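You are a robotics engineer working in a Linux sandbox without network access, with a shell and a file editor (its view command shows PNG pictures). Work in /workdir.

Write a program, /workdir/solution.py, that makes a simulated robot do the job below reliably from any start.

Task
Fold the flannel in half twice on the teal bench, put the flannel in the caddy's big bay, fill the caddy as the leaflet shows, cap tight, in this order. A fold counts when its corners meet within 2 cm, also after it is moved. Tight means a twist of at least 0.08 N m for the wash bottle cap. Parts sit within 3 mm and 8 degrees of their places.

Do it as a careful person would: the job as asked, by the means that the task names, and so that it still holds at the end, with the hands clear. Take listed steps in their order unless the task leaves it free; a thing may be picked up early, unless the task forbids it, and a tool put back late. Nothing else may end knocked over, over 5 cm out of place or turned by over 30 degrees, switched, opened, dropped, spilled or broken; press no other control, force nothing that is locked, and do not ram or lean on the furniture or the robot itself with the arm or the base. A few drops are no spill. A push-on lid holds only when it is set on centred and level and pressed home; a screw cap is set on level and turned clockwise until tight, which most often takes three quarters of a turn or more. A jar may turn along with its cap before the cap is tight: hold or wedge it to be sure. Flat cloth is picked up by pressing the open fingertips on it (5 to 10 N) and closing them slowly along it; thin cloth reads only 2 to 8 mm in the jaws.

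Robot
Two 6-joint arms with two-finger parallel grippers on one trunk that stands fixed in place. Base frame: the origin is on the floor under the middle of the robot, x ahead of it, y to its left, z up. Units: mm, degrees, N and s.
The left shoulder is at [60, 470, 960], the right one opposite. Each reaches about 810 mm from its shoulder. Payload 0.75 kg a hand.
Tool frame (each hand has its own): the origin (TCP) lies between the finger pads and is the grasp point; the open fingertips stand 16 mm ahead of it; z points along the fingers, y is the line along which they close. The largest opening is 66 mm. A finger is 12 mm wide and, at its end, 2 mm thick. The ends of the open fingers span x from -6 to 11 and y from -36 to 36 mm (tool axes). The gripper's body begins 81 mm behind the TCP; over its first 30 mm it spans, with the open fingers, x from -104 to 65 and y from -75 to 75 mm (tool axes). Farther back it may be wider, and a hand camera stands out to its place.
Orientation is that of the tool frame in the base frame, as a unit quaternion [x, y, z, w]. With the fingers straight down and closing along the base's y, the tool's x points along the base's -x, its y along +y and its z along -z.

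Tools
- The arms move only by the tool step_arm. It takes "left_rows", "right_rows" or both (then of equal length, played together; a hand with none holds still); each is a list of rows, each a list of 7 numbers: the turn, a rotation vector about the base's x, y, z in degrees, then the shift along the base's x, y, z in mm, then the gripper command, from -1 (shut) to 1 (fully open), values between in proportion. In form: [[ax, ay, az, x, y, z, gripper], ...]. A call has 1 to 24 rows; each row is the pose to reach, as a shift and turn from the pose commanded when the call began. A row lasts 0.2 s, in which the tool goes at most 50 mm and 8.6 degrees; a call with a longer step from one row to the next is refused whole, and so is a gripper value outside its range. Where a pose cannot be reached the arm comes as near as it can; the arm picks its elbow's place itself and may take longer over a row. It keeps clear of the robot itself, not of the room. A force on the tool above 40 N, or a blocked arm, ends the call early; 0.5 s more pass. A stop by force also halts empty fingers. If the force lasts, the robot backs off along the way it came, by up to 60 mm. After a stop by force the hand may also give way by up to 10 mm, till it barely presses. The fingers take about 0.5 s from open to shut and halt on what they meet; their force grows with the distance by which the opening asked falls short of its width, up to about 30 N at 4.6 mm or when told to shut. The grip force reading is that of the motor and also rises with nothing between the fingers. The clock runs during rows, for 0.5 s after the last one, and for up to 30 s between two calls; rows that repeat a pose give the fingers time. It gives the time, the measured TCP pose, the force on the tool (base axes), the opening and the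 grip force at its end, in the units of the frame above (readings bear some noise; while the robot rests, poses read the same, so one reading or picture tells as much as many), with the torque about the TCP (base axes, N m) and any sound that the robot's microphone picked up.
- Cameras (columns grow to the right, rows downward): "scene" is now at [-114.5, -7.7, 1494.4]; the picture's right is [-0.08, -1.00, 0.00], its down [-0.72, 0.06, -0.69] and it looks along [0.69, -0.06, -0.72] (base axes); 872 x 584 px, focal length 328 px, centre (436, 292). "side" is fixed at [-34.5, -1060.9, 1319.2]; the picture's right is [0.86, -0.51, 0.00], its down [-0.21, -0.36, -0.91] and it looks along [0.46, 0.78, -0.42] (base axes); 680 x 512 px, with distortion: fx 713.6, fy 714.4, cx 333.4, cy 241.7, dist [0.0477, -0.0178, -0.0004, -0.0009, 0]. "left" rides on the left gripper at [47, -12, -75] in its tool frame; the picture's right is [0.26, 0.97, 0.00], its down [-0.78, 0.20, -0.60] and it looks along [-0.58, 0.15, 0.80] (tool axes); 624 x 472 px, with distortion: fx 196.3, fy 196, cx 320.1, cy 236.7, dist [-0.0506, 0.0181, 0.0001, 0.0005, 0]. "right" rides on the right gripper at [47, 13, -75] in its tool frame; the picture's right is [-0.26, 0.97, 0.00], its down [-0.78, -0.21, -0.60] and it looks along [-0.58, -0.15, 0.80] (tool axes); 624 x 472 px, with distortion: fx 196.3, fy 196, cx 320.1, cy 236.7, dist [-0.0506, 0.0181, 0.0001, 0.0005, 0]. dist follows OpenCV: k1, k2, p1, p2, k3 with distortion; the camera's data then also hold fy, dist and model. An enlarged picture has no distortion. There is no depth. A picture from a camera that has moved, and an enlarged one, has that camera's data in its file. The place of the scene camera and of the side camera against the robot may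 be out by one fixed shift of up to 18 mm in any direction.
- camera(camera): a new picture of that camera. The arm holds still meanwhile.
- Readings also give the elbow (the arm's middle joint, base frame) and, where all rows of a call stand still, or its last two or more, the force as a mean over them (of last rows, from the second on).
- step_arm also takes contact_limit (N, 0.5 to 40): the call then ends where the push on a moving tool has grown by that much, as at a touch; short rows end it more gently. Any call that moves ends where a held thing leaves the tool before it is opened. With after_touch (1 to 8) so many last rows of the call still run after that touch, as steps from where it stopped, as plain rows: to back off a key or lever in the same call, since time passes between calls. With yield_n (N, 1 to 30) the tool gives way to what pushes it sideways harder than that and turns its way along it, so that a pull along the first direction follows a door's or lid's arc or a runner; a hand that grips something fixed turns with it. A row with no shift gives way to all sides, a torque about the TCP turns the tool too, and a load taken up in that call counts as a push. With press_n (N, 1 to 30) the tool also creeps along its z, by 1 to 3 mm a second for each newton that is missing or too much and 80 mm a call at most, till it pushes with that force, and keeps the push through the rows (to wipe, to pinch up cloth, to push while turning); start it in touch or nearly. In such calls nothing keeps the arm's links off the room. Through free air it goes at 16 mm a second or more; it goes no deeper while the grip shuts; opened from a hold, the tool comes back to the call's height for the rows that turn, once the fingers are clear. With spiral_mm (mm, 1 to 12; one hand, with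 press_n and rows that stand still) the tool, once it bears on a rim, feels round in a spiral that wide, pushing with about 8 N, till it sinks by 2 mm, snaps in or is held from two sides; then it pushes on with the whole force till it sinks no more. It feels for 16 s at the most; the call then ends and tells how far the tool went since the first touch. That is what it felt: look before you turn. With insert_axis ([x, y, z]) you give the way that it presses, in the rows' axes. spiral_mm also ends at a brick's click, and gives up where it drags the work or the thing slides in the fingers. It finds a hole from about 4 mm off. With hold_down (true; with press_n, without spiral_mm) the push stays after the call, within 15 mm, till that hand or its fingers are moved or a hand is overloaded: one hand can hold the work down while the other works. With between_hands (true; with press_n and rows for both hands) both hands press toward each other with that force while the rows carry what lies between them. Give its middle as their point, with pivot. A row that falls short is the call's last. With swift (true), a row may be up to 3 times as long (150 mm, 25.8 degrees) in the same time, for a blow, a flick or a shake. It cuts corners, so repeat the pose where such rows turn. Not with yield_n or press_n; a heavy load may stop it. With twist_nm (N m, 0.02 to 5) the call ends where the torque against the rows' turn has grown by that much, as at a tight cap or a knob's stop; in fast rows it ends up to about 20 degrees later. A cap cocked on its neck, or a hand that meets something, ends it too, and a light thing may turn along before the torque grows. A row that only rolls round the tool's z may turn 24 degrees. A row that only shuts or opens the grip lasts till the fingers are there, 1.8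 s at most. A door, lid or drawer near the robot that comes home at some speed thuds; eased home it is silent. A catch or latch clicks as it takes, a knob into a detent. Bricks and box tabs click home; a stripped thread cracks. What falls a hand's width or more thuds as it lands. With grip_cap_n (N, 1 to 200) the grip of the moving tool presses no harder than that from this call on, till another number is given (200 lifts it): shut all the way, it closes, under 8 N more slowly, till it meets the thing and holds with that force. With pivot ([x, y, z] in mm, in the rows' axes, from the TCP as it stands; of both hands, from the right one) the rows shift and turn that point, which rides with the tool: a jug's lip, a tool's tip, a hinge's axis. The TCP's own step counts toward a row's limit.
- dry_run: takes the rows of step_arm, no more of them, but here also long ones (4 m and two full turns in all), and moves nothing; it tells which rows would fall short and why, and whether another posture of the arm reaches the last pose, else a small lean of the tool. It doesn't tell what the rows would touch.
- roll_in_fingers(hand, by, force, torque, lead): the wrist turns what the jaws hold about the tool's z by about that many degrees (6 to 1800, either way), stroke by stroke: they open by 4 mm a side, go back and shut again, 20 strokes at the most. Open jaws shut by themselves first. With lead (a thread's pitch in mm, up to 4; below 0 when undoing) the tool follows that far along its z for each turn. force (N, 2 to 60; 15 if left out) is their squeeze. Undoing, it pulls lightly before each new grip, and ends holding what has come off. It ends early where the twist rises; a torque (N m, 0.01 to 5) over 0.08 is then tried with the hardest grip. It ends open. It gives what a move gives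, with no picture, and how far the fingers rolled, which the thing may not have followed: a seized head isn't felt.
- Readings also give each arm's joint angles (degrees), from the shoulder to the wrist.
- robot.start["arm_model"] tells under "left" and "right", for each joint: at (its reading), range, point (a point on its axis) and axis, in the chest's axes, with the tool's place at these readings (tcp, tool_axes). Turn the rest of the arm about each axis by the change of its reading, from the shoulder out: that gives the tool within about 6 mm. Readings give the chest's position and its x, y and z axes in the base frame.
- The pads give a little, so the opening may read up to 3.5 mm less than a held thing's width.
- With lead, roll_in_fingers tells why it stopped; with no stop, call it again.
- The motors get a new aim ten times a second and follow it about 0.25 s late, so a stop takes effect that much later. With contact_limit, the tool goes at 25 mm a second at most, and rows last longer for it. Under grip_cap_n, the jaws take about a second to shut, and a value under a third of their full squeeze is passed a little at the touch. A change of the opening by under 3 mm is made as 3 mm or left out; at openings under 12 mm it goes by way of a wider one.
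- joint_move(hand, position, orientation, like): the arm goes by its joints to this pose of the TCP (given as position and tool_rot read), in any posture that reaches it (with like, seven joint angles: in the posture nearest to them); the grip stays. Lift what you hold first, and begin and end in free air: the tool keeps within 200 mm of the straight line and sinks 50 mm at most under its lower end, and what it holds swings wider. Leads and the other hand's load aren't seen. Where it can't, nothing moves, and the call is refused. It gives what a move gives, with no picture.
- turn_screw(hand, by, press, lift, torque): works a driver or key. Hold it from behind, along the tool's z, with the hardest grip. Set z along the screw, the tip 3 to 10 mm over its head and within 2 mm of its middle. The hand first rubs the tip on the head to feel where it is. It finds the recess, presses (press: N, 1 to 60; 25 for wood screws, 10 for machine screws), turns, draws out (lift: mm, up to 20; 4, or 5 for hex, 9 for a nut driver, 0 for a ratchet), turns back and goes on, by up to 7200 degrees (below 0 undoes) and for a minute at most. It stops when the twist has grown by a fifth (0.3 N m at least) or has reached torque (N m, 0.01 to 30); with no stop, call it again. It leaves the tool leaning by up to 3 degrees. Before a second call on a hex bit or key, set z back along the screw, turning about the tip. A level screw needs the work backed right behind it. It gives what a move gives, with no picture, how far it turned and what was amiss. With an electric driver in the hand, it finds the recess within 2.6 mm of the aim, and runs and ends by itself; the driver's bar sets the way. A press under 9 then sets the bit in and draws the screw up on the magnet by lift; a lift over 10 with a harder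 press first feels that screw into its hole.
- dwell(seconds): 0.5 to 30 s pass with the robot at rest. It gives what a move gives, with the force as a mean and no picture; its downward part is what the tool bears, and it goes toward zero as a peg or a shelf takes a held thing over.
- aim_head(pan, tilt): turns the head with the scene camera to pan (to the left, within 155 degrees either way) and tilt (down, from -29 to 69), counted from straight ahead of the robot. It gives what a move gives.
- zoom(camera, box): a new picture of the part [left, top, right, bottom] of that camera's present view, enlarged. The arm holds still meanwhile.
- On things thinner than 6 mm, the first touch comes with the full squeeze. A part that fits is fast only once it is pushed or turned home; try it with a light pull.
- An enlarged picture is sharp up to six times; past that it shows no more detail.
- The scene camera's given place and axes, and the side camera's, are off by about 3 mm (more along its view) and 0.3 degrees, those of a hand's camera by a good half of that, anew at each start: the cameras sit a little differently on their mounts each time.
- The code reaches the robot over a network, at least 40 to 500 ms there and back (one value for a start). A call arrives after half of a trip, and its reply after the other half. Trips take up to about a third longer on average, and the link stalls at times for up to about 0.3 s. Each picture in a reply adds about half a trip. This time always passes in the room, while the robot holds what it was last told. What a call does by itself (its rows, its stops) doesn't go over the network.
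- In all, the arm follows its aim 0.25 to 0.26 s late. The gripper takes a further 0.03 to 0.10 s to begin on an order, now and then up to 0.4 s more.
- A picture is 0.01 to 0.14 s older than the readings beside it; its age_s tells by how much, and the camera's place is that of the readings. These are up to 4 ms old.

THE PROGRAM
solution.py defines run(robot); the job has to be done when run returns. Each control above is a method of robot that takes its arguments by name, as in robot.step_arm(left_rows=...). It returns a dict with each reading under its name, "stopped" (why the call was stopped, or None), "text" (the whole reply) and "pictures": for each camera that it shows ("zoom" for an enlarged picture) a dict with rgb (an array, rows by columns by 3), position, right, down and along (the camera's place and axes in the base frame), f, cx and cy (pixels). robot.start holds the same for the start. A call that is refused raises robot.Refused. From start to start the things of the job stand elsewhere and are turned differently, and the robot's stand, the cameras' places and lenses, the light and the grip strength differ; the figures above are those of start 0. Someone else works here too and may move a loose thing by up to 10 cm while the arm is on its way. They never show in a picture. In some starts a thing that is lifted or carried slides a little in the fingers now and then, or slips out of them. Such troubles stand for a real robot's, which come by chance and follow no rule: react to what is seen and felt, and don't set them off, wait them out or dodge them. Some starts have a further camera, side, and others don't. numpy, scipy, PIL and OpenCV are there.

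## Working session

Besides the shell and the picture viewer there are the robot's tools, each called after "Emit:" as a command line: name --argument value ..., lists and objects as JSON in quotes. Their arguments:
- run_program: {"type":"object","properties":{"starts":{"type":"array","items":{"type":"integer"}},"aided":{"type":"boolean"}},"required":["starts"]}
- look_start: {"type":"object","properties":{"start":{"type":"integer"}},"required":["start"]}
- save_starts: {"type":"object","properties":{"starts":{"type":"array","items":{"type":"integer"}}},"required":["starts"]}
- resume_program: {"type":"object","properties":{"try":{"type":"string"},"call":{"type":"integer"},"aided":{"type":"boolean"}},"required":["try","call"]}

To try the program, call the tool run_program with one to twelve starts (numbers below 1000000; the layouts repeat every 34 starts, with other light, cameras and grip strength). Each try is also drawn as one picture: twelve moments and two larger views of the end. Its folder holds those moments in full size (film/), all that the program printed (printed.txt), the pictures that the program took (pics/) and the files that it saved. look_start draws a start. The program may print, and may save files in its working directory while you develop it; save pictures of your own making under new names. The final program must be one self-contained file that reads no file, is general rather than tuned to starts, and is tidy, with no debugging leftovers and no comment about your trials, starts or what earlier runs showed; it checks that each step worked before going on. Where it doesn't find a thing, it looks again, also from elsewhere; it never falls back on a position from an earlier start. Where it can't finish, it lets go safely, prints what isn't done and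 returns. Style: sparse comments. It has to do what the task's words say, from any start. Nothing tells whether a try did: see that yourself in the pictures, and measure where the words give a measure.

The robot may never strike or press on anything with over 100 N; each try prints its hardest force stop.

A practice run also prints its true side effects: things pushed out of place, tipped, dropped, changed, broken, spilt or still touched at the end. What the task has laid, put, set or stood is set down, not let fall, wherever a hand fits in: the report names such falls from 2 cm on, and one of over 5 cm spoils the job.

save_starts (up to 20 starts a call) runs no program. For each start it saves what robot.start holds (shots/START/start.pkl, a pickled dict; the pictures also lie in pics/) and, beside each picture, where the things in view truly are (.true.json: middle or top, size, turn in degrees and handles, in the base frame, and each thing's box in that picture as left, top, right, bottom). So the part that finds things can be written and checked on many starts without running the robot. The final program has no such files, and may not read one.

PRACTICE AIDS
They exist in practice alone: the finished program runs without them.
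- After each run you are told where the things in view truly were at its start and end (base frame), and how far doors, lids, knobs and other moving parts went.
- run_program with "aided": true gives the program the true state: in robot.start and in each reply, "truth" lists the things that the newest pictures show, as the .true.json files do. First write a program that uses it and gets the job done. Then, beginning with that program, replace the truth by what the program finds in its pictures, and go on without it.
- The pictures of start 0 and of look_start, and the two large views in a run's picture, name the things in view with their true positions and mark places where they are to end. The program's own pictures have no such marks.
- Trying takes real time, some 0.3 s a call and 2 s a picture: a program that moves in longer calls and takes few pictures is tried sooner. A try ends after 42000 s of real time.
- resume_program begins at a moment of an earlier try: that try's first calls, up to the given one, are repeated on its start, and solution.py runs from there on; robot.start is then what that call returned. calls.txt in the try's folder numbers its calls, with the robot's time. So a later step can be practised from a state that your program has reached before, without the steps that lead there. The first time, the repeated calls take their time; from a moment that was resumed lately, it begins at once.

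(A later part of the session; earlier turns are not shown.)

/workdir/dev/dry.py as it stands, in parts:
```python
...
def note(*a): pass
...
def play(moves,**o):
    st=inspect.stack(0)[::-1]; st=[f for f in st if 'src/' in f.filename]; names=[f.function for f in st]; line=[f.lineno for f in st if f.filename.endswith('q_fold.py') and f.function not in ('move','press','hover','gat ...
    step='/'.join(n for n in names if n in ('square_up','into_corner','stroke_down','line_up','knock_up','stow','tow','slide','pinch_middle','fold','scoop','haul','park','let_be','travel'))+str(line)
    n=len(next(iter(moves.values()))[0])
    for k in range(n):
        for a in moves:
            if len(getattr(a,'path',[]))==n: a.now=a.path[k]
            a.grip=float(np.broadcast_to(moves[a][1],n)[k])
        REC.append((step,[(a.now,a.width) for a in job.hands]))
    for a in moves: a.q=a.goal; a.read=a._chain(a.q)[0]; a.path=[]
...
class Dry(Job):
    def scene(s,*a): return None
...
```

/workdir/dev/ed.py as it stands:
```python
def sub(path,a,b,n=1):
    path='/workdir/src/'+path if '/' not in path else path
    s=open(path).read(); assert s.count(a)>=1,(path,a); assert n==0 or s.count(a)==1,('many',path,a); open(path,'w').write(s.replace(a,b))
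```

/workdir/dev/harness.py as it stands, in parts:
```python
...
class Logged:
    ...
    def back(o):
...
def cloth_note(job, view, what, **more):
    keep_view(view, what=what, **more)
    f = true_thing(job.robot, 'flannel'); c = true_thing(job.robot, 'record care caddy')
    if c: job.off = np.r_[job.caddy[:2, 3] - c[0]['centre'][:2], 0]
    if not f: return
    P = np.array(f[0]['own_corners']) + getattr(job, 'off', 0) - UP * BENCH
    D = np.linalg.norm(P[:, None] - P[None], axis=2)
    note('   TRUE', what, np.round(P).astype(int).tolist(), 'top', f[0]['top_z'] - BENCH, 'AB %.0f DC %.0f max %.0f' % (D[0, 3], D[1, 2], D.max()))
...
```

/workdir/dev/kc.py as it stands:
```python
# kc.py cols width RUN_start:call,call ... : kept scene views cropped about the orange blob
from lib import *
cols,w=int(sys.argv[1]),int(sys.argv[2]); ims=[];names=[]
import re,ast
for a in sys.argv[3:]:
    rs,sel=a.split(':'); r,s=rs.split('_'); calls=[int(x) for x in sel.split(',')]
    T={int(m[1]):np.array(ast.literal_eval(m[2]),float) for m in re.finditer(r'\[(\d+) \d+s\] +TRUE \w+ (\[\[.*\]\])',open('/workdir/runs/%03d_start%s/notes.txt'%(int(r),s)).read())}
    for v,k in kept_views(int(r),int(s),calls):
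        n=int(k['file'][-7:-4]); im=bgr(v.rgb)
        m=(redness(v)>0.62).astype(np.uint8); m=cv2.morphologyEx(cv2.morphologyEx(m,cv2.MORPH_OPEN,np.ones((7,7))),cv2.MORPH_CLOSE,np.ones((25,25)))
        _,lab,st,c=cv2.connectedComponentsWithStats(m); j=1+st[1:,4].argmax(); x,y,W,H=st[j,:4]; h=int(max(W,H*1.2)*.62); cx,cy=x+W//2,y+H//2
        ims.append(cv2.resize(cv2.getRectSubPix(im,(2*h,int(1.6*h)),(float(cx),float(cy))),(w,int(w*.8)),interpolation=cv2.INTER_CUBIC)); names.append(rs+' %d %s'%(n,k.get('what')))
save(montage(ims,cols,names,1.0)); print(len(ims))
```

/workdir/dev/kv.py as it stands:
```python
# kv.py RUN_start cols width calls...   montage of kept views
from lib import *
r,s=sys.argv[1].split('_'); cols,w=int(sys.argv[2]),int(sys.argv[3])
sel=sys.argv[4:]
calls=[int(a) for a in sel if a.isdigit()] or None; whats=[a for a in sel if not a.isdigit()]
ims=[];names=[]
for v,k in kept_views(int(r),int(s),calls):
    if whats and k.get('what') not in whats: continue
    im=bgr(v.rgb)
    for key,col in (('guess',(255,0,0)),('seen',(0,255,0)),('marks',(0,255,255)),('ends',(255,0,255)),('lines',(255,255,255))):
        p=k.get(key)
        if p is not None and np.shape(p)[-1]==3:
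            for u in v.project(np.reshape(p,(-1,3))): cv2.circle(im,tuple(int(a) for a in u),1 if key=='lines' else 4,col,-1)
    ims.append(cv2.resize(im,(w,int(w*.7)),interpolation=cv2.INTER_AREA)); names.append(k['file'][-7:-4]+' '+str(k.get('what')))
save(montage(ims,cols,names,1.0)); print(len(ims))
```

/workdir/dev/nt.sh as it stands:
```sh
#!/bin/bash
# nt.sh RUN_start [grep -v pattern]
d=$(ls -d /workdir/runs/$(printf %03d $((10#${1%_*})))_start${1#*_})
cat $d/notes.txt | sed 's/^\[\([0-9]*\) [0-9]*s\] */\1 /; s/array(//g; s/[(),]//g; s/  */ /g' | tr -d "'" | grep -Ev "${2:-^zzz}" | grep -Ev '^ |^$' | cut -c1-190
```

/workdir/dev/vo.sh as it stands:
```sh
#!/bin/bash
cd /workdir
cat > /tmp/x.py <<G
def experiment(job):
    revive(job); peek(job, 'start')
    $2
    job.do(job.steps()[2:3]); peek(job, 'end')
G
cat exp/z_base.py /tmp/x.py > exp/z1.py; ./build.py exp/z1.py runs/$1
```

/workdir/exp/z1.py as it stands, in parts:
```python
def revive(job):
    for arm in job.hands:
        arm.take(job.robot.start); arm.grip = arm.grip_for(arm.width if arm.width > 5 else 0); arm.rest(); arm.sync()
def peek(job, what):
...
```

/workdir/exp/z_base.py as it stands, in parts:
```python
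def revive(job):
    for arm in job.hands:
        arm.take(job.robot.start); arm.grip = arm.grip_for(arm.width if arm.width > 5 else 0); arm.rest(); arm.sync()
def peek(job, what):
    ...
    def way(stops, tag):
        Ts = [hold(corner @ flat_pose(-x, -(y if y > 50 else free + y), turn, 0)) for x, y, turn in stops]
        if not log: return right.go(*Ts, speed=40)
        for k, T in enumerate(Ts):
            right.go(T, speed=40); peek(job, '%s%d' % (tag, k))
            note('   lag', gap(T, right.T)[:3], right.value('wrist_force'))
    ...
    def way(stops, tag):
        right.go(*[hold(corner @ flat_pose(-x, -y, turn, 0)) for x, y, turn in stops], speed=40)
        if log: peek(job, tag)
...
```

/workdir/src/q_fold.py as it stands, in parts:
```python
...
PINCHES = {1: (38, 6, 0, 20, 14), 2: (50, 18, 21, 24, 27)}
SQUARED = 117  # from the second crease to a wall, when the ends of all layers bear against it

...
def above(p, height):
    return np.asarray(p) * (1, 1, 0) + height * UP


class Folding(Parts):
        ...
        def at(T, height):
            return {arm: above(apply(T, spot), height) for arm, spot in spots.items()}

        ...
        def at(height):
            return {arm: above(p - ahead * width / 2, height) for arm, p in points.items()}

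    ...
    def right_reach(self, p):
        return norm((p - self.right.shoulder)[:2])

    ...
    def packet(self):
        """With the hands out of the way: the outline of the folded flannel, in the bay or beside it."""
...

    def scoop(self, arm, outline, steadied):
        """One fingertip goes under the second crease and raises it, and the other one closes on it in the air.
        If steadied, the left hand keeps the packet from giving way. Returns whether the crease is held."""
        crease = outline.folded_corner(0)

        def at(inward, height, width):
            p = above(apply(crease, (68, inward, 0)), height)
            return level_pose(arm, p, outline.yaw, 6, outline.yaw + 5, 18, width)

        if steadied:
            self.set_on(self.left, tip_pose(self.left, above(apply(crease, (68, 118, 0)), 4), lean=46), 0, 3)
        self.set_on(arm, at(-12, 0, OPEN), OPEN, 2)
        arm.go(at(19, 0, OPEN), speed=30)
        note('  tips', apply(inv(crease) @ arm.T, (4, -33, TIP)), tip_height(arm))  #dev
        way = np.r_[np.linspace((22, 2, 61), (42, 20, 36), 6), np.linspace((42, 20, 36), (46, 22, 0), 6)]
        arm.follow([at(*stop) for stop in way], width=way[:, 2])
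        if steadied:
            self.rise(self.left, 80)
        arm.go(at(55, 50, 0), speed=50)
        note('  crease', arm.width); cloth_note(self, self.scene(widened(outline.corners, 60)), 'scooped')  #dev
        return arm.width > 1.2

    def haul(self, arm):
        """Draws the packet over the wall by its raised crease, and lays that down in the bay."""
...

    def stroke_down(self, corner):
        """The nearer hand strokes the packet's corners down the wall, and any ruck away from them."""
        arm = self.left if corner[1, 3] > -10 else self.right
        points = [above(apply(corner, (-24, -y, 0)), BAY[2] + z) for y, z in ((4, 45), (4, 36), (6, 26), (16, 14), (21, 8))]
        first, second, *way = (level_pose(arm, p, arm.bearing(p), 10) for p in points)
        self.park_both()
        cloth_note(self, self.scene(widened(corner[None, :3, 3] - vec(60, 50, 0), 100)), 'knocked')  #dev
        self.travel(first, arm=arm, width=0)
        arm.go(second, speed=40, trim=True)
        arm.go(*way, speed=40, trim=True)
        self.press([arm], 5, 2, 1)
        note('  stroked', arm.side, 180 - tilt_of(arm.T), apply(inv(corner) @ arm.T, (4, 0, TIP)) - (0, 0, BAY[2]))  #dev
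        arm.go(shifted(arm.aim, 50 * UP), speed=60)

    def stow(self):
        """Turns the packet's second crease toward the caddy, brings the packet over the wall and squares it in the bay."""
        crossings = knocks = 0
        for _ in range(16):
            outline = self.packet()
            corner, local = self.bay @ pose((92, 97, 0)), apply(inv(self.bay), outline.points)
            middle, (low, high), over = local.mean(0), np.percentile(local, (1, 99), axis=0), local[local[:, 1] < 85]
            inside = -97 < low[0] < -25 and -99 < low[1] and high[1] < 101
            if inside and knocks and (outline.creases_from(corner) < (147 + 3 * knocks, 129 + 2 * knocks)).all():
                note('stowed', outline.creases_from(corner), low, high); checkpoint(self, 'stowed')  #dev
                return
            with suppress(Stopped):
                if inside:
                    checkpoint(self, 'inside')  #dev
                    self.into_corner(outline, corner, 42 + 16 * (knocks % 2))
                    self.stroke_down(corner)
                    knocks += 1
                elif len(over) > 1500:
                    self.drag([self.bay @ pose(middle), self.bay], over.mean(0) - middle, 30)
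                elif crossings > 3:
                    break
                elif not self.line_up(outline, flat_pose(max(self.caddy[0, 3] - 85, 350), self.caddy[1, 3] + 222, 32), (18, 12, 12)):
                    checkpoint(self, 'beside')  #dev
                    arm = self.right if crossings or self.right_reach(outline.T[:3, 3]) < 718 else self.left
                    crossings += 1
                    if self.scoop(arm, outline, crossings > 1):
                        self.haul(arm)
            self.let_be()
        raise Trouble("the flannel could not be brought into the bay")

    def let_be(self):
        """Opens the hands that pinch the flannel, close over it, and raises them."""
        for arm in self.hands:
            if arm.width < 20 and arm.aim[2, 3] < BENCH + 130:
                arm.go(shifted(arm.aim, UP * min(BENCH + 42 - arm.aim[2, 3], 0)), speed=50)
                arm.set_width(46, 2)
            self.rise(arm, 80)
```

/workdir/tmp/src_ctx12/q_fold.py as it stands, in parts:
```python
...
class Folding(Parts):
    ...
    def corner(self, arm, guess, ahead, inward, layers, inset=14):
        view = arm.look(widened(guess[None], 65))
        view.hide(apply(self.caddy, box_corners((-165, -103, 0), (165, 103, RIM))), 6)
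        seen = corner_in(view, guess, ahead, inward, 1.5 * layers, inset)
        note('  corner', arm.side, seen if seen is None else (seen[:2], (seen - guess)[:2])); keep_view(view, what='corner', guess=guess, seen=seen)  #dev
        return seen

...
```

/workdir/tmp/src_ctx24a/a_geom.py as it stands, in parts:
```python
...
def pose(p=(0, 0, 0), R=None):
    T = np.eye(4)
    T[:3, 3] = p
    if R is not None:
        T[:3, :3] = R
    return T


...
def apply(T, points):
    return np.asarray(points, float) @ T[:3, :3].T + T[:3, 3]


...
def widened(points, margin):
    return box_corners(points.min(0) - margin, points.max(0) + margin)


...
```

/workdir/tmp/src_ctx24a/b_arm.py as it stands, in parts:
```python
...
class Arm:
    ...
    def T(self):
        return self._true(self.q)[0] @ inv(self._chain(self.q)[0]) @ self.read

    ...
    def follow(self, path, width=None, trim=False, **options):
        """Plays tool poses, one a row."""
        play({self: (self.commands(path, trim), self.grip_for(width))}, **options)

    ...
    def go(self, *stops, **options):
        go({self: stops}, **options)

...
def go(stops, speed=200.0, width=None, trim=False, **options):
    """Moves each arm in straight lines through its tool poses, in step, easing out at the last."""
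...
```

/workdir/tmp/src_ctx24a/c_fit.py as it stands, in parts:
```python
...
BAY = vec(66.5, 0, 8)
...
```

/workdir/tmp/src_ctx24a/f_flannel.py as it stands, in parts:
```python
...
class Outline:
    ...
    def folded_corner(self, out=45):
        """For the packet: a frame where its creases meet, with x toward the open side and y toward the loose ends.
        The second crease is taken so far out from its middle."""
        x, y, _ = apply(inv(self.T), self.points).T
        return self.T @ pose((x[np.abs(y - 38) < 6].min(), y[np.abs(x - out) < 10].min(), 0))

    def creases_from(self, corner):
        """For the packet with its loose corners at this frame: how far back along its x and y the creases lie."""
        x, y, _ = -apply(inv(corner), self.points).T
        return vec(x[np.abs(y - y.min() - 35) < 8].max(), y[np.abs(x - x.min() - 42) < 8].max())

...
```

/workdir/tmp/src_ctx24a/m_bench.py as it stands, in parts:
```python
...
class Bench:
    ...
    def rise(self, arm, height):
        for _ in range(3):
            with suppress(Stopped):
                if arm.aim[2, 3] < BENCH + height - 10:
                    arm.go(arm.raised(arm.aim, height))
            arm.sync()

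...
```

Emit:
resume_program --try "184_start1042" --call 221 --aided true

```text
start 1042: the program ran to its end; ended at 528 s after 21 calls; force stops 0; side effects: none; picture: runs/207_start1042/film.png
truly, at the start (base frame, mm): flannel middle [457.0, 353.0, 741.0], its own corners [[275.0, 479.0, 741.0], [329.0, 183.0, 741.0], [629.0, 231.0, 741.0], [575.0, 528.0, 743.0]], 100% lying open; teal bench top [570.0, 130.0, 740.0], turned -90.0 degrees; caddy's big bay top [501.0, -20.0, 748.0], turned -90.0 degrees; velvet record brush middle [435.0, -164.0, 758.0], turned -8.0 degrees; record wash bottle middle [445.0, -243.0, 780.0], turned -81.0 degrees; record weight middle [620.0, -204.0, 758.0], turned 111.0 degrees; spindle adapter middle [417.0, -315.0, 749.0], turned 29.0 degrees; spindle adapter middle [609.0, -391.0, 749.0], turned 157.0 degrees; stylus brush middle [498.0, -343.0, 760.0], turned 39.0 degrees; wash bottle cap middle [339.0, -261.0, 749.0], turned 100.0 degrees; brush stand middle [545.0, -185.0, 749.0], turned 180.0 degrees; record care caddy middle [435.0, -20.0, 761.0], turned -90.0 degrees
truly, at the end (base frame, mm): flannel middle [508.0, -33.0, 753.0], its own corners [[583.0, 31.0, 749.0], [577.0, 44.0, 752.0], [574.0, 50.0, 749.0], [571.0, 29.0, 751.0]], 27% lying open; teal bench top [570.0, 130.0, 740.0], turned -90.0 degrees; caddy's big bay top [501.0, -20.0, 748.0], turned -90.0 degrees; velvet record brush middle [435.0, -164.0, 758.0], turned -8.0 degrees; record wash bottle middle [445.0, -243.0, 780.0], turned -81.0 degrees; record weight middle [620.0, -204.0, 758.0], turned 111.0 degrees; spindle adapter middle [417.0, -315.0, 749.0], turned 29.0 degrees; spindle adapter middle [609.0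, -391.0, 749.0], turned 157.0 degrees; stylus brush middle [498.0, -343.0, 760.0], turned 39.0 degrees; wash bottle cap middle [339.0, -261.0, 749.0], turned 100.0 degrees
```

```bash
cd /workdir/dev && ./nt.sh 207_1042 'settle|follow|CHECK' | cut -c1-150;  python3 kv.py 207_1042 3 520
```

```text
34 packet [[-253.0 233.0] [-165.0 129.0] [-45.0 198.0] [-132.0 316.0]] [149.58 157.15] 35.23 45.00
34 TRUE packet [[394 286 1] [376 302 2] [374 299 1] [386 282 3]] top 26.00 AB 9 DC 4 max 24
34 arm left
37 press [left 0.5 push 2.0 f -0.3 [ 1.4 -1.3]]
38 tips [67.5 17.72 0.63] 0.05
40 crease 3.40
41 TRUE scooped [[383 314 1] [367 325 3] [363 327 1] [374 309 3]] top 65.00 AB 10 DC 5 max 24
45 TRUE hauled [[591 122 1] [585 133 3] [581 141 1] [579 120 3]] top 101.00 AB 12 DC 9 max 21
47 TRUE hauled [[583 34 9] [576 45 12] [573 51 9] [571 31 11]] top 59.00 AB 13 DC 7 max 20
52 packet [[-74.0 61.0] [-54.0 -73.0] [86.0 -83.0] [68.0 70.0]] [155.25 161.84] 3.72 45.00
52 TRUE packet [[584 35 9] [578 48 12] [575 54 9] [572 33 11]] top 36.00 AB 12 DC 7 max 21
52 END wall 105.34 cpu 2.09
6
```

View /workdir/tmp/a.png

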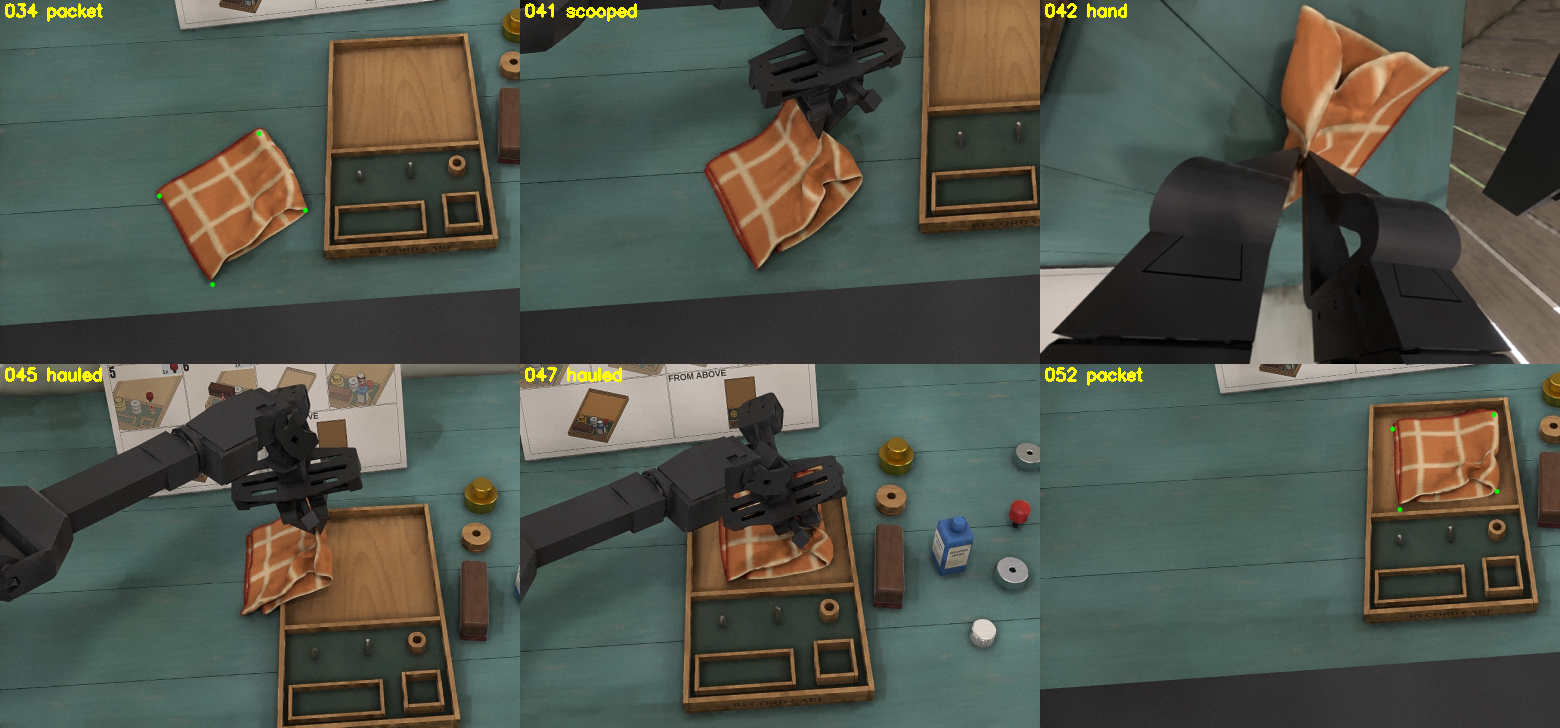

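```bash
cd /workdir && cat > solution.py <<'F'
import numpy as np
def run(robot):
    r = robot.camera(camera="scene")
    print("widths", robot.start["left_width"], robot.start["right_width"], robot.start["left_position"], robot.start["right_position"])
F
```

```text
(no output)
```

Emit:
resume_program --try "184_start1042" --call 227 --aided true

```text
start 1042: the program ran to its end; ended at 502 s after 1 calls; force stops 0; side effects: polishing cloth is still touched; picture: runs/208_start1042/film.png
truly, at the start (base frame, mm): flannel middle [457.0, 353.0, 741.0], its own corners [[275.0, 479.0, 741.0], [329.0, 183.0, 741.0], [629.0, 231.0, 741.0], [575.0, 528.0, 743.0]], 100% lying open; teal bench top [570.0, 130.0, 740.0], turned -90.0 degrees; caddy's big bay top [501.0, -20.0, 748.0], turned -90.0 degrees; velvet record brush middle [435.0, -164.0, 758.0], turned -8.0 degrees; record wash bottle middle [445.0, -243.0, 780.0], turned -81.0 degrees; record weight middle [620.0, -204.0, 758.0], turned 111.0 degrees; spindle adapter middle [417.0, -315.0, 749.0], turned 29.0 degrees; spindle adapter middle [609.0, -391.0, 749.0], turned 157.0 degrees; stylus brush middle [498.0, -343.0, 760.0], turned 39.0 degrees; wash bottle cap middle [339.0, -261.0, 749.0], turned 100.0 degrees; brush stand middle [545.0, -185.0, 749.0], turned 180.0 degrees; record care caddy middle [435.0, -20.0, 761.0], turned -90.0 degrees
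truly, at the end (base frame, mm): flannel middle [346.0, 228.0, 756.0], its own corners [[381.0, 313.0, 741.0], [368.0, 324.0, 744.0], [362.0, 326.0, 741.0], [373.0, 309.0, 743.0]], 23% lying open; teal bench top [570.0, 130.0, 740.0], turned -90.0 degrees; caddy's big bay top [501.0, -20.0, 748.0], turned -90.0 degrees; velvet record brush middle [435.0, -164.0, 758.0], turned -8.0 degrees; record wash bottle middle [445.0, -243.0, 780.0], turned -81.0 degrees; record weight middle [620.0, -204.0, 758.0], turned 111.0 degrees; spindle adapter middle [417.0, -315.0, 749.0], turned 29.0 degrees; spindle adapter middle [609.0, -391.0, 749.0], turned 157.0 degrees; stylus brush middle [498.0, -343.0, 760.0], turned 39.0 degrees; wash bottle cap middle [339.0, -261.0, 749.0], turned 100.0 degrees; record care caddy middle [435.0, -20.0, 761.0], turned -90.0 degrees; leaflet middle [773.0, 115.0, 873.0], turned -85.0 degrees; brush stand middle [545.0, -185.0, 749.0], turned 180.0 degrees
widths 9.0 46.0 [367.5, 177.9, 802.9] [329.9, -459.5, 1039.5]
```

Emit:
resume_program --try "184_start1038" --call 171 --aided true

```text
start 1038: the program ran to its end; ended at 373 s after 1 calls; force stops 0; side effects: polishing cloth is still touched; picture: runs/209_start1038/film.png
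truly, at the start (base frame, mm): flannel middle [422.0, 201.0, 741.0], its own corners [[274.0, 366.0, 741.0], [258.0, 65.0, 741.0], [561.0, 42.0, 741.0], [577.0, 344.0, 743.0]], 100% lying open; teal bench top [570.0, 30.0, 740.0], turned -90.0 degrees; caddy's big bay top [501.0, -120.0, 748.0], turned -90.0 degrees; velvet record brush middle [360.0, -385.0, 758.0], turned 19.0 degrees; record wash bottle middle [697.0, -412.0, 780.0], turned 3.0 degrees; record weight middle [394.0, -280.0, 758.0], turned -38.0 degrees; spindle adapter middle [485.0, -509.0, 749.0], turned -12.0 degrees; spindle adapter middle [555.0, -444.0, 749.0], turned -123.0 degrees; stylus brush middle [543.0, -384.0, 760.0], turned -149.0 degrees; wash bottle cap middle [659.0, -267.0, 749.0], turned -161.0 degrees; record care caddy middle [435.0, -120.0, 761.0], turned -90.0 degrees; brush stand middle [545.0, -285.0, 749.0], turned 180.0 degrees
truly, at the end (base frame, mm): flannel middle [356.0, 108.0, 755.0], its own corners [[383.0, 190.0, 741.0], [369.0, 209.0, 743.0], [364.0, 211.0, 741.0], [374.0, 193.0, 742.0]], 24% lying open; teal bench top [570.0, 30.0, 740.0], turned -90.0 degrees; caddy's big bay top [501.0, -120.0, 748.0], turned -90.0 degrees; velvet record brush middle [360.0, -385.0, 758.0], turned 19.0 degrees; record wash bottle middle [697.0, -412.0, 780.0], turned 3.0 degrees; record weight middle [394.0, -280.0, 758.0], turned -38.0 degrees; spindle adapter middle [485.0, -509.0, 749.0], turned -12.0 degrees; spindle adapter middle [555.0, -444.0, 749.0], turned -123.0 degrees; stylus brush middle [543.0, -384.0, 760.0], turned -149.0 degrees; wash bottle cap middle [659.0, -267.0, 749.0], turned -161.0 degrees; record care caddy middle [435.0, -120.0, 761.0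], turned -90.0 degrees; brush stand middle [545.0, -285.0, 749.0], turned 180.0 degrees
widths 45.9 2.5 [328.9, 454.1, 1042.3] [378.8, 82.2, 806.4]
```

```bash
cd /workdir/dev && cat > /tmp/e.py <<'F'
from ed import sub
sub('q_fold.py', '''    def scoop(self, arm, outline, steadied):
        """One fingertip goes under the second crease and raises it, and the other one closes on it in the air.
        If steadied, the left hand keeps the packet from giving way. Returns whether the crease is held."""
        crease = outline.folded_corner(0)
''', '''    def scoop(self, outline, steadied, bite):
        """One fingertip goes under the second crease and raises it, and the other one closes on it in the air.
        If steadied, the left hand keeps the packet from giving way. The packet is hauled if the jaws' opening is
        within these bounds, and else laid back. Returns whether the crease was caught at all."""
        arm = self.right if steadied or self.right_reach(outline.T[:3, 3]) < 718 else self.left
        crease = outline.folded_corner(0)
''')
sub('q_fold.py', '''        return arm.width > 1.2
''', '''        caught = arm.width > ANY_BITE[0]
        if bite[0] < arm.width < bite[1]:
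            self.haul(arm)
        elif caught:
            arm.go(at(8 if steadied else 24, 12, 0), speed=50)
        return caught
''')
sub('q_fold.py', '''                    arm = self.right if crossings or self.right_reach(outline.T[:3, 3]) < 718 else self.left
                    crossings += 1
                    if self.scoop(arm, outline, crossings > 1):
                        self.haul(arm)
''', '''                    scoops += 1
                    caught = self.scoop(outline, not caught, FULL_BITE if scoops < 3 else ANY_BITE)
''')
sub('q_fold.py', '''                elif crossings > 3:
''', '''                elif scoops > 4:
''')
sub('q_fold.py', '''        crossings = knocks = 0
        for _ in range(16):
''', '''        scoops, knocks, caught = 0, 0, True
        for _ in range(20):
''')
sub('q_fold.py', '''SQUARED = 117''', '''# The jaws' opening on the second crease when they clamp all its layers, and when they hold any of it.
FULL_BITE, ANY_BITE = (2.25, 6), (1.2, 14)
SQUARED = 117''')
F
python3 - < /tmp/e.py; sed -i 's/^    def scoop(s,a,o,st).*/    def scoop(s,o,st,b): return Job.scoop(s,o,bool(os.environ.get("RETRY")),b)/' dry.py; cd ..; dev/vo.sh 185_start1042/ck_cal.pkl "job.left.grip = -1.0; job.left.go(shifted(job.left.aim, -31 * toward(125) - 38 * UP), speed=50); job.let_be()"; sed -i 's/arm.width if arm.width > 5 else 0/arm.width if arm.width > 12 else 0/' exp/z_base.py solution.py
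```

```text
resume at call 31
2497 lines
```

Emit:
resume_program --try "184_start1042" --call 227 --aided true

```text
start 1042: the program ran to its end; ended at 634 s after 66 calls; force stops 0; side effects: none; picture: runs/210_start1042/film.png
truly, at the start (base frame, mm): flannel middle [457.0, 353.0, 741.0], its own corners [[275.0, 479.0, 741.0], [329.0, 183.0, 741.0], [629.0, 231.0, 741.0], [575.0, 528.0, 743.0]], 100% lying open; teal bench top [570.0, 130.0, 740.0], turned -90.0 degrees; caddy's big bay top [501.0, -20.0, 748.0], turned -90.0 degrees; velvet record brush middle [435.0, -164.0, 758.0], turned -8.0 degrees; record wash bottle middle [445.0, -243.0, 780.0], turned -81.0 degrees; record weight middle [620.0, -204.0, 758.0], turned 111.0 degrees; spindle adapter middle [417.0, -315.0, 749.0], turned 29.0 degrees; spindle adapter middle [609.0, -391.0, 749.0], turned 157.0 degrees; stylus brush middle [498.0, -343.0, 760.0], turned 39.0 degrees; wash bottle cap middle [339.0, -261.0, 749.0], turned 100.0 degrees; brush stand middle [545.0, -185.0, 749.0], turned 180.0 degrees; record care caddy middle [435.0, -20.0, 761.0], turned -90.0 degrees
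truly, at the end (base frame, mm): flannel middle [528.0, 21.0, 756.0], its own corners [[593.0, 82.0, 749.0], [594.0, 82.0, 775.0], [592.0, 84.0, 749.0], [591.0, 82.0, 752.0]], 22% lying open; teal bench top [570.0, 130.0, 740.0], turned -90.0 degrees; caddy's big bay top [504.0, -14.0, 748.0], turned -89.0 degrees; velvet record brush middle [435.0, -164.0, 758.0], turned -8.0 degrees; record wash bottle middle [445.0, -243.0, 780.0], turned -81.0 degrees; record weight middle [620.0, -204.0, 758.0], turned 111.0 degrees; spindle adapter middle [417.0, -315.0, 749.0], turned 29.0 degrees; spindle adapter middle [609.0, -391.0, 749.0], turned 157.0 degrees; stylus brush middle [498.0, -343.0, 760.0], turned 39.0 degrees; wash bottle cap middle [339.0, -261.0, 749.0], turned 100.0 degrees
```

```bash
cd /workdir/dev && ./nt.sh 210_1042 'settle|follow|CHECK|press' | cut -c1-150;  python3 kv.py 210_1042 5 370 packet scooped
```

```text
34 PEEK start [[-212 236 -7] [-220 232 -5] [-231 249 -7] [-225 247 -4]] top 55.00 max 23
41 packet [[-246.0 262.0] [-181.0 151.0] [-52.0 211.0] [-152.0 335.0]] [146.62 160.7 ] 33.05 45.00
41 TRUE packet [[381 310 1] [362 307 6] [357 322 1] [372 306 3]] top 29.00 AB 10 DC 17 max 27
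47 slid [left [-5.7 2.6 10. ] right [ 6. 12. -1.9]]
59 packet [[-239.0 249.0] [-172.0 132.0] [-48.0 189.0] [-142.0 318.0]] [146.16 160.59] 31.57 45.00
59 TRUE packet [[391 291 1] [372 289 6] [368 304 1] [382 287 3]] top 29.00 AB 10 DC 16 max 26
63 tips [69.22 15.99 0.44] -0.14
65 crease 3.40
66 TRUE scooped [[393 294 1] [377 296 6] [371 309 1] [384 290 3]] top 79.00 AB 10 DC 15 max 27
68 TRUE hauled [[589 119 1] [581 120 11] [580 134 1] [579 116 8]] top 101.00 AB 13 DC 17 max 19
70 TRUE hauled [[590 28 9] [584 23 14] [583 40 9] [580 21 11]] top 49.00 AB 12 DC 18 max 19
75 packet [[-55.0 62.0] [-58.0 -70.0] [76.0 -96.0] [78.0 59.0]] [157. 163.] -3.51 45.00
75 TRUE packet [[592 31 9] [587 26 14] [585 43 9] [582 24 11]] top 39.00 AB 12 DC 18 max 19
75 knock 152.20 -162.27 -180.98
81 TRUE dragged [[594 78 9] [595 82 30] [594 80 9] [593 78 13]] top 39.00 AB 4 DC 21 max 21
85 TRUE knocked [[594 78 9] [595 82 29] [594 80 9] [593 78 13]] top 38.00 AB 4 DC 20 max 20
89 stroked left 18.99 [-24.2 -20.55 5.37]
96 packet [[-52.0 94.0] [-33.0 -24.0] [101.0 -38.0] [112.0 96.0]] [166.83 139.81] 0.94 45.00
96 TRUE packet [[594 86 9] [595 86 35] [593 88 9] [592 86 12]] top 41.00 AB 4 DC 26 max 26
96 stowed [143.24 125.31] [-47.88 -27.56 0. ] [104.04 99.23 0. ]
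97 PEEK end [[-3 -1 1] [-5 -1 4] [-4 1 1] [-2 -1 27]] top 33.00 max 26
97 END wall 229.67 cpu 3.37
5
```

View /workdir/tmp/a.png

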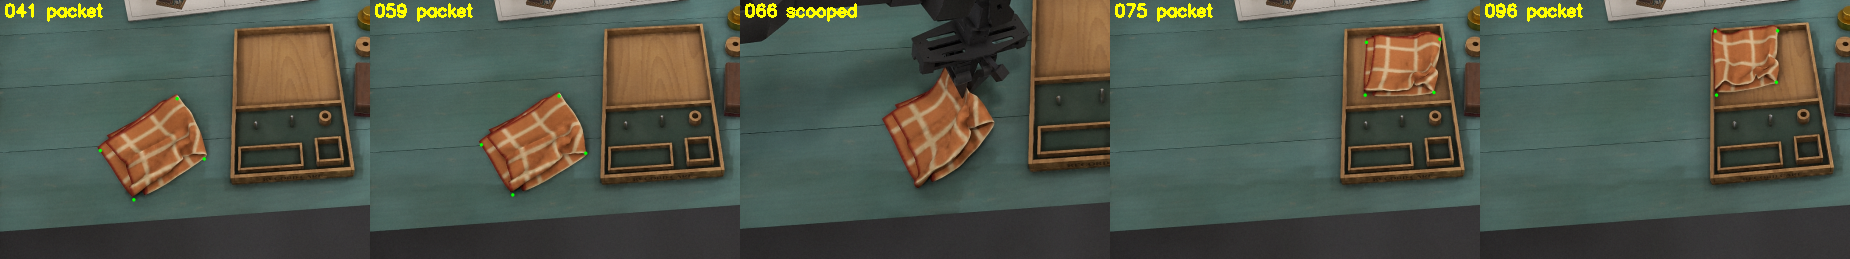

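```bash
cd /workdir/dev && python3 kc.py 3 520 210_1042:75,85,96; sed -n 1,79p ../src/f_flannel.py
```

```text
3
# ---------------------------------------------------------------- seeing the flannel

HALF = 151.5
SQUARE = np.array([[-1, 1, 0], [-1, -1, 0], [1, -1, 0], [1, 1, 0]], float)


def redness(view):
    way, strength, _ = tones(view)
    return strength * np.cos(way * DEG)


def flannel_points(view, low, high, height, least=0.45, step=1.0):
    """The points of the bench's plan that the flannel covers within these bounds."""
    plan = Plan(low, high, step)
    red, valid = plan.warp(view, BENCH + height, redness(view))
    labels, count = ndimage.label(closed(ndimage.binary_opening((red > least) & valid), 7 / step))
    sizes = np.bincount(labels.ravel())[1:]
    points = plan.xy[labels == sizes.argmax() + 1] if count else np.zeros((0, 2))
    return np.c_[points, np.full(len(points), BENCH)]


class Outline:
    """The flannel's outline: its pose, half sizes, and corners from near left round by near right."""

    def __init__(self, points):
        middle, size, turn = cv2.minAreaRect(points[:, :2].astype(np.float32))
        local = apply(inv(flat_pose(*middle, wrap(turn, 90))), points)
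        self.points, self.half = points, np.ptp(local, axis=0) / 2
        self.corners, self.steady = points[(local @ SQUARE.T).argmax(0)], False

    @property
    def yaw(self):
        near_left, near_right, far_right, far_left = self.corners
        return heading(far_left + far_right - near_left - near_right + np.cross(near_left + far_left - near_right - far_right, UP))

    @property
    def T(self):
        return flat_pose(*self.corners.mean(0)[:2], self.yaw)

    def measures(self, short, long, within):
        return np.abs(2 * np.sort(self.half[:2]) - (short, long)).max() < within

    def folded_corner(self, out=45):
        """For the packet: a frame where its creases meet, with x toward the open side and y toward the loose ends.
        The second crease is taken so far out from its middle."""
        x, y, _ = apply(inv(self.T), self.points).T
        return self.T @ pose((x[np.abs(y - 38) < 6].min(), y[np.abs(x - out) < 10].min(), 0))

    def creases_from(self, corner):
        """For the packet with its loose corners at this frame: how far back along its x and y the creases lie."""
        x, y, _ = -apply(inv(corner), self.points).T
        return vec(x[np.abs(y - y.min() - 35) < 8].max(), y[np.abs(x - x.min() - 42) < 8].max())

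    def turn_to_hems(self, red):
        """For the packet: renumbers the corners so that the loose ones, where the points' redness shows the hems, come last."""
        def hem(out, along):
            return np.median([red[(np.abs(along - at) < 3) & (out > 40)].max(initial=0) for at in range(-45, 46, 9)])

        x, y, _ = apply(inv(self.T), self.points).T
        quarters = round((45 - heading(np.sign([hem(x, y) - hem(-x, y), hem(y, x) - hem(-y, x)]))) / 90)
        self.corners, self.half[:2] = np.roll(self.corners, quarters, 0), np.roll(self.half[:2], quarters)

    def complete(self):
        """Makes up, from the other three, a corner of the open flannel whose tip is hidden."""
        excess = self.corners.T @ (1, -1, 1, -1)
        for k in (0, 2):
            if excess @ unit(self.corners[k - 2] - self.corners[k]) > 3:
                self.corners[k] -= excess


def line_near(view, guess, ahead, within):
    """Where a cream line that runs square to ahead passes near guess; None if none shows."""
    steps = np.arange(-within - 8, within + 8.1, 0.5)
    pixels = view.project(guess + steps[:, None, None] * ahead + np.arange(-12, 13)[:, None] * np.cross(UP, ahead))
    red = np.ma.masked_array(view.pick(redness(view), pixels), ~view.sees(pixels, 1))
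    profile = np.ma.median(np.ma.masked_less(red, 0.1), 1)
    dips = ndimage.gaussian_filter1d((np.ma.median(profile) - profile).filled(0), 4) * (np.abs(steps) <= within)
    near = (dips > dips.max() / 2) & (np.abs(steps - steps[dips.argmax()]) < 8)
    return guess + ahead * steps[near].mean() if dips.max() > 0.12 else None
```

View /workdir/tmp/a.png

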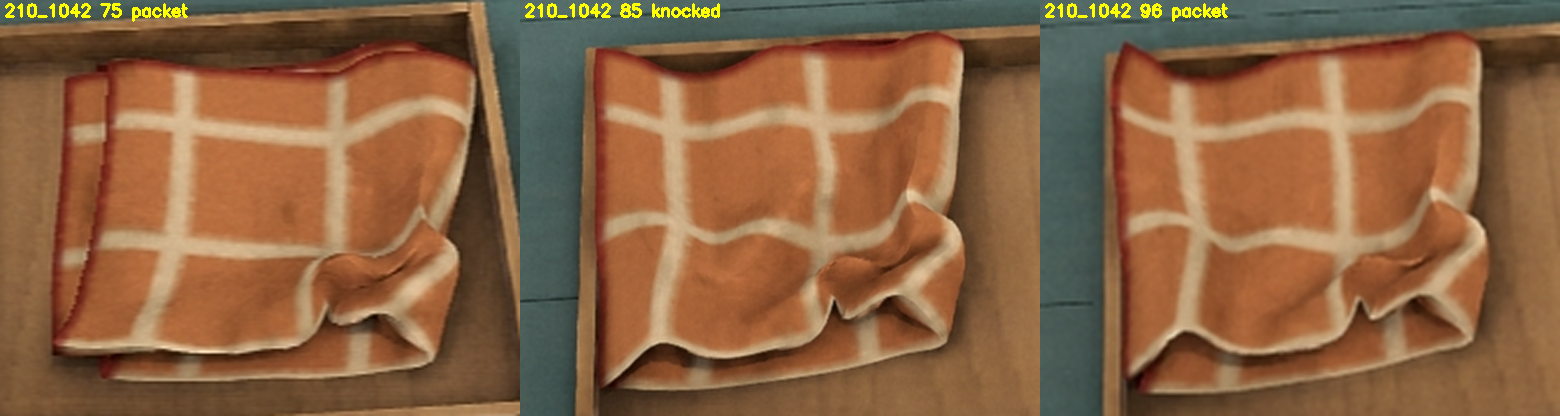

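```bash
cd /workdir/dev && cat > /tmp/e.py <<'F'
from ed import sub
sub('q_fold.py', '''        if steadied:
            self.rise(self.left, 80)
        arm.go(at(55, 50, 0), speed=50)
        note('  crease', arm.width); cloth_note(self, self.scene(widened(outline.corners, 60)), 'scooped')  #dev
        caught = arm.width > ANY_BITE[0]
        if bite[0] < arm.width < bite[1]:
            self.haul(arm)
        elif caught:
            arm.go(at(8 if steadied else 24, 12, 0), speed=50)
        return caught
''', '''        caught = arm.width > ANY_BITE[0]
        note('  bite', arm.width)  #dev
        if bite[0] < arm.width < bite[1]:
            if steadied:
                self.rise(self.left, 80)
            arm.go(at(55, 50, 0), speed=50)
            note('  crease', arm.width); cloth_note(self, self.scene(widened(outline.corners, 60)), 'scooped')  #dev
            self.haul(arm)
        else:
            arm.follow([at(*stop) for stop in way[::-2]], width=way[::-2, 2])
        return caught
''')
sub('q_fold.py', '''    def stroke_down(self, corner):
        """The nearer hand strokes the packet's corners down the wall, and any ruck away from them."""
        arm = self.left if corner[1, 3] > -10 else self.right
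        points = [above(apply(corner, (-24, -y, 0)), BAY[2] + z) for y, z in ((4, 45), (4, 36), (6, 26), (16, 14), (21, 8))]
''', '''    def stroke_down(self, corner, aside):
        """So far from the far wall, the nearer hand strokes the packet's corners down, and any ruck away from them."""
        arm = self.left if corner[1, 3] > -10 else self.right
        points = [above(apply(corner, (-aside, -y, 0)), BAY[2] + z) for y, z in ((3, 45), (3, 34), (4, 16), (13, 11), (22, 7))]
''')
sub('q_fold.py', '''                    self.stroke_down(corner)
''', '''                    self.stroke_down(corner, 15)
''')
F
python3 - < /tmp/e.py; cd ..; sed -n 276,284p runs/210_start1042/calls.txt | tr '\n' ';'; cat > dev/vx.sh <<'F'
#!/bin/bash
cd /workdir
cat > /tmp/x.py <<G
def experiment(job):
    revive(job); outline = job.packet(); peek(job, 'start'); corner = job.bay @ pose((92, 97, 0))
    $2
    job.let_be(); outline = job.packet(); peek(job, 'end'); note(outline.creases_from(corner))
G
cat exp/z_base.py /tmp/x.py > exp/z1.py; ./build.py exp/z1.py runs/$1
F
chmod +x dev/vx.sh; dev/vx.sh 185_start1042/ck_cal.pkl 'job.stroke_down(corner, 15)'
```

```text
276 605.3 s step_arm;277 605.4 s zoom;278 607.1 s step_arm;279 609.0 s step_arm;280 613.0 s step_arm;281 613.2 s zoom;282 618.0 s step_arm;283 619.1 s step_arm;284 620.7 s step_arm;resume at call 31
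2498 lines
```

Emit:
resume_program --try "210_start1042" --call 281 --aided true

```text
start 1042: the program ran to its end; ended at 638 s after 17 calls; force stops 0; side effects: none; picture: runs/211_start1042/film.png
truly, at the start (base frame, mm): flannel middle [457.0, 353.0, 741.0], its own corners [[275.0, 479.0, 741.0], [329.0, 183.0, 741.0], [629.0, 231.0, 741.0], [575.0, 528.0, 743.0]], 100% lying open; teal bench top [570.0, 130.0, 740.0], turned -90.0 degrees; caddy's big bay top [501.0, -20.0, 748.0], turned -90.0 degrees; velvet record brush middle [435.0, -164.0, 758.0], turned -8.0 degrees; record wash bottle middle [445.0, -243.0, 780.0], turned -81.0 degrees; record weight middle [620.0, -204.0, 758.0], turned 111.0 degrees; spindle adapter middle [417.0, -315.0, 749.0], turned 29.0 degrees; spindle adapter middle [609.0, -391.0, 749.0], turned 157.0 degrees; stylus brush middle [498.0, -343.0, 760.0], turned 39.0 degrees; wash bottle cap middle [339.0, -261.0, 749.0], turned 100.0 degrees; brush stand middle [545.0, -185.0, 749.0], turned 180.0 degrees; record care caddy middle [435.0, -20.0, 761.0], turned -90.0 degrees
truly, at the end (base frame, mm): flannel middle [528.0, 19.0, 755.0], its own corners [[594.0, 80.0, 749.0], [594.0, 82.0, 764.0], [594.0, 82.0, 749.0], [592.0, 80.0, 751.0]], 22% lying open; teal bench top [570.0, 130.0, 740.0], turned -90.0 degrees; caddy's big bay top [504.0, -15.0, 748.0], turned -89.0 degrees; velvet record brush middle [435.0, -164.0, 758.0], turned -8.0 degrees; record wash bottle middle [445.0, -243.0, 780.0], turned -81.0 degrees; record weight middle [620.0, -204.0, 758.0], turned 111.0 degrees; spindle adapter middle [417.0, -315.0, 749.0], turned 29.0 degrees; spindle adapter middle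 [609.0, -391.0, 749.0], turned 157.0 degrees; stylus brush middle [498.0, -343.0, 760.0], turned 39.0 degrees; wash bottle cap middle [339.0, -261.0, 749.0], turned 100.0 degrees
```

```bash
cd /workdir/dev && ./nt.sh 211_1042 'settle|follow|CHECK|press|TRUE' | cut -c1-150;  python3 kv.py 211_1042 2 600 start end
```

```text
34 packet [[-54.0 95.0] [-31.0 -24.0] [101.0 -37.0] [106.0 101.0]] [161. 138.] 1.15 45.00
35 PEEK start [[0 -3 1] [-1 -3 5] [0 -1 1] [1 1 21]] top 30.00 max 20
40 stroked left 21.74 [-14.62 -22.4 5.82]
47 packet [[-53.0 96.0] [-32.0 -26.0] [105.0 -35.0] [101.0 98.0]] [160.25 137.88] 2.84 45.00
48 PEEK end [[-2 -2 1] [-4 -2 3] [-2 0 1] [-2 0 16]] top 29.00 max 15
48 [141.91 120.09]
48 END wall 29.48 cpu 1.70
2
```

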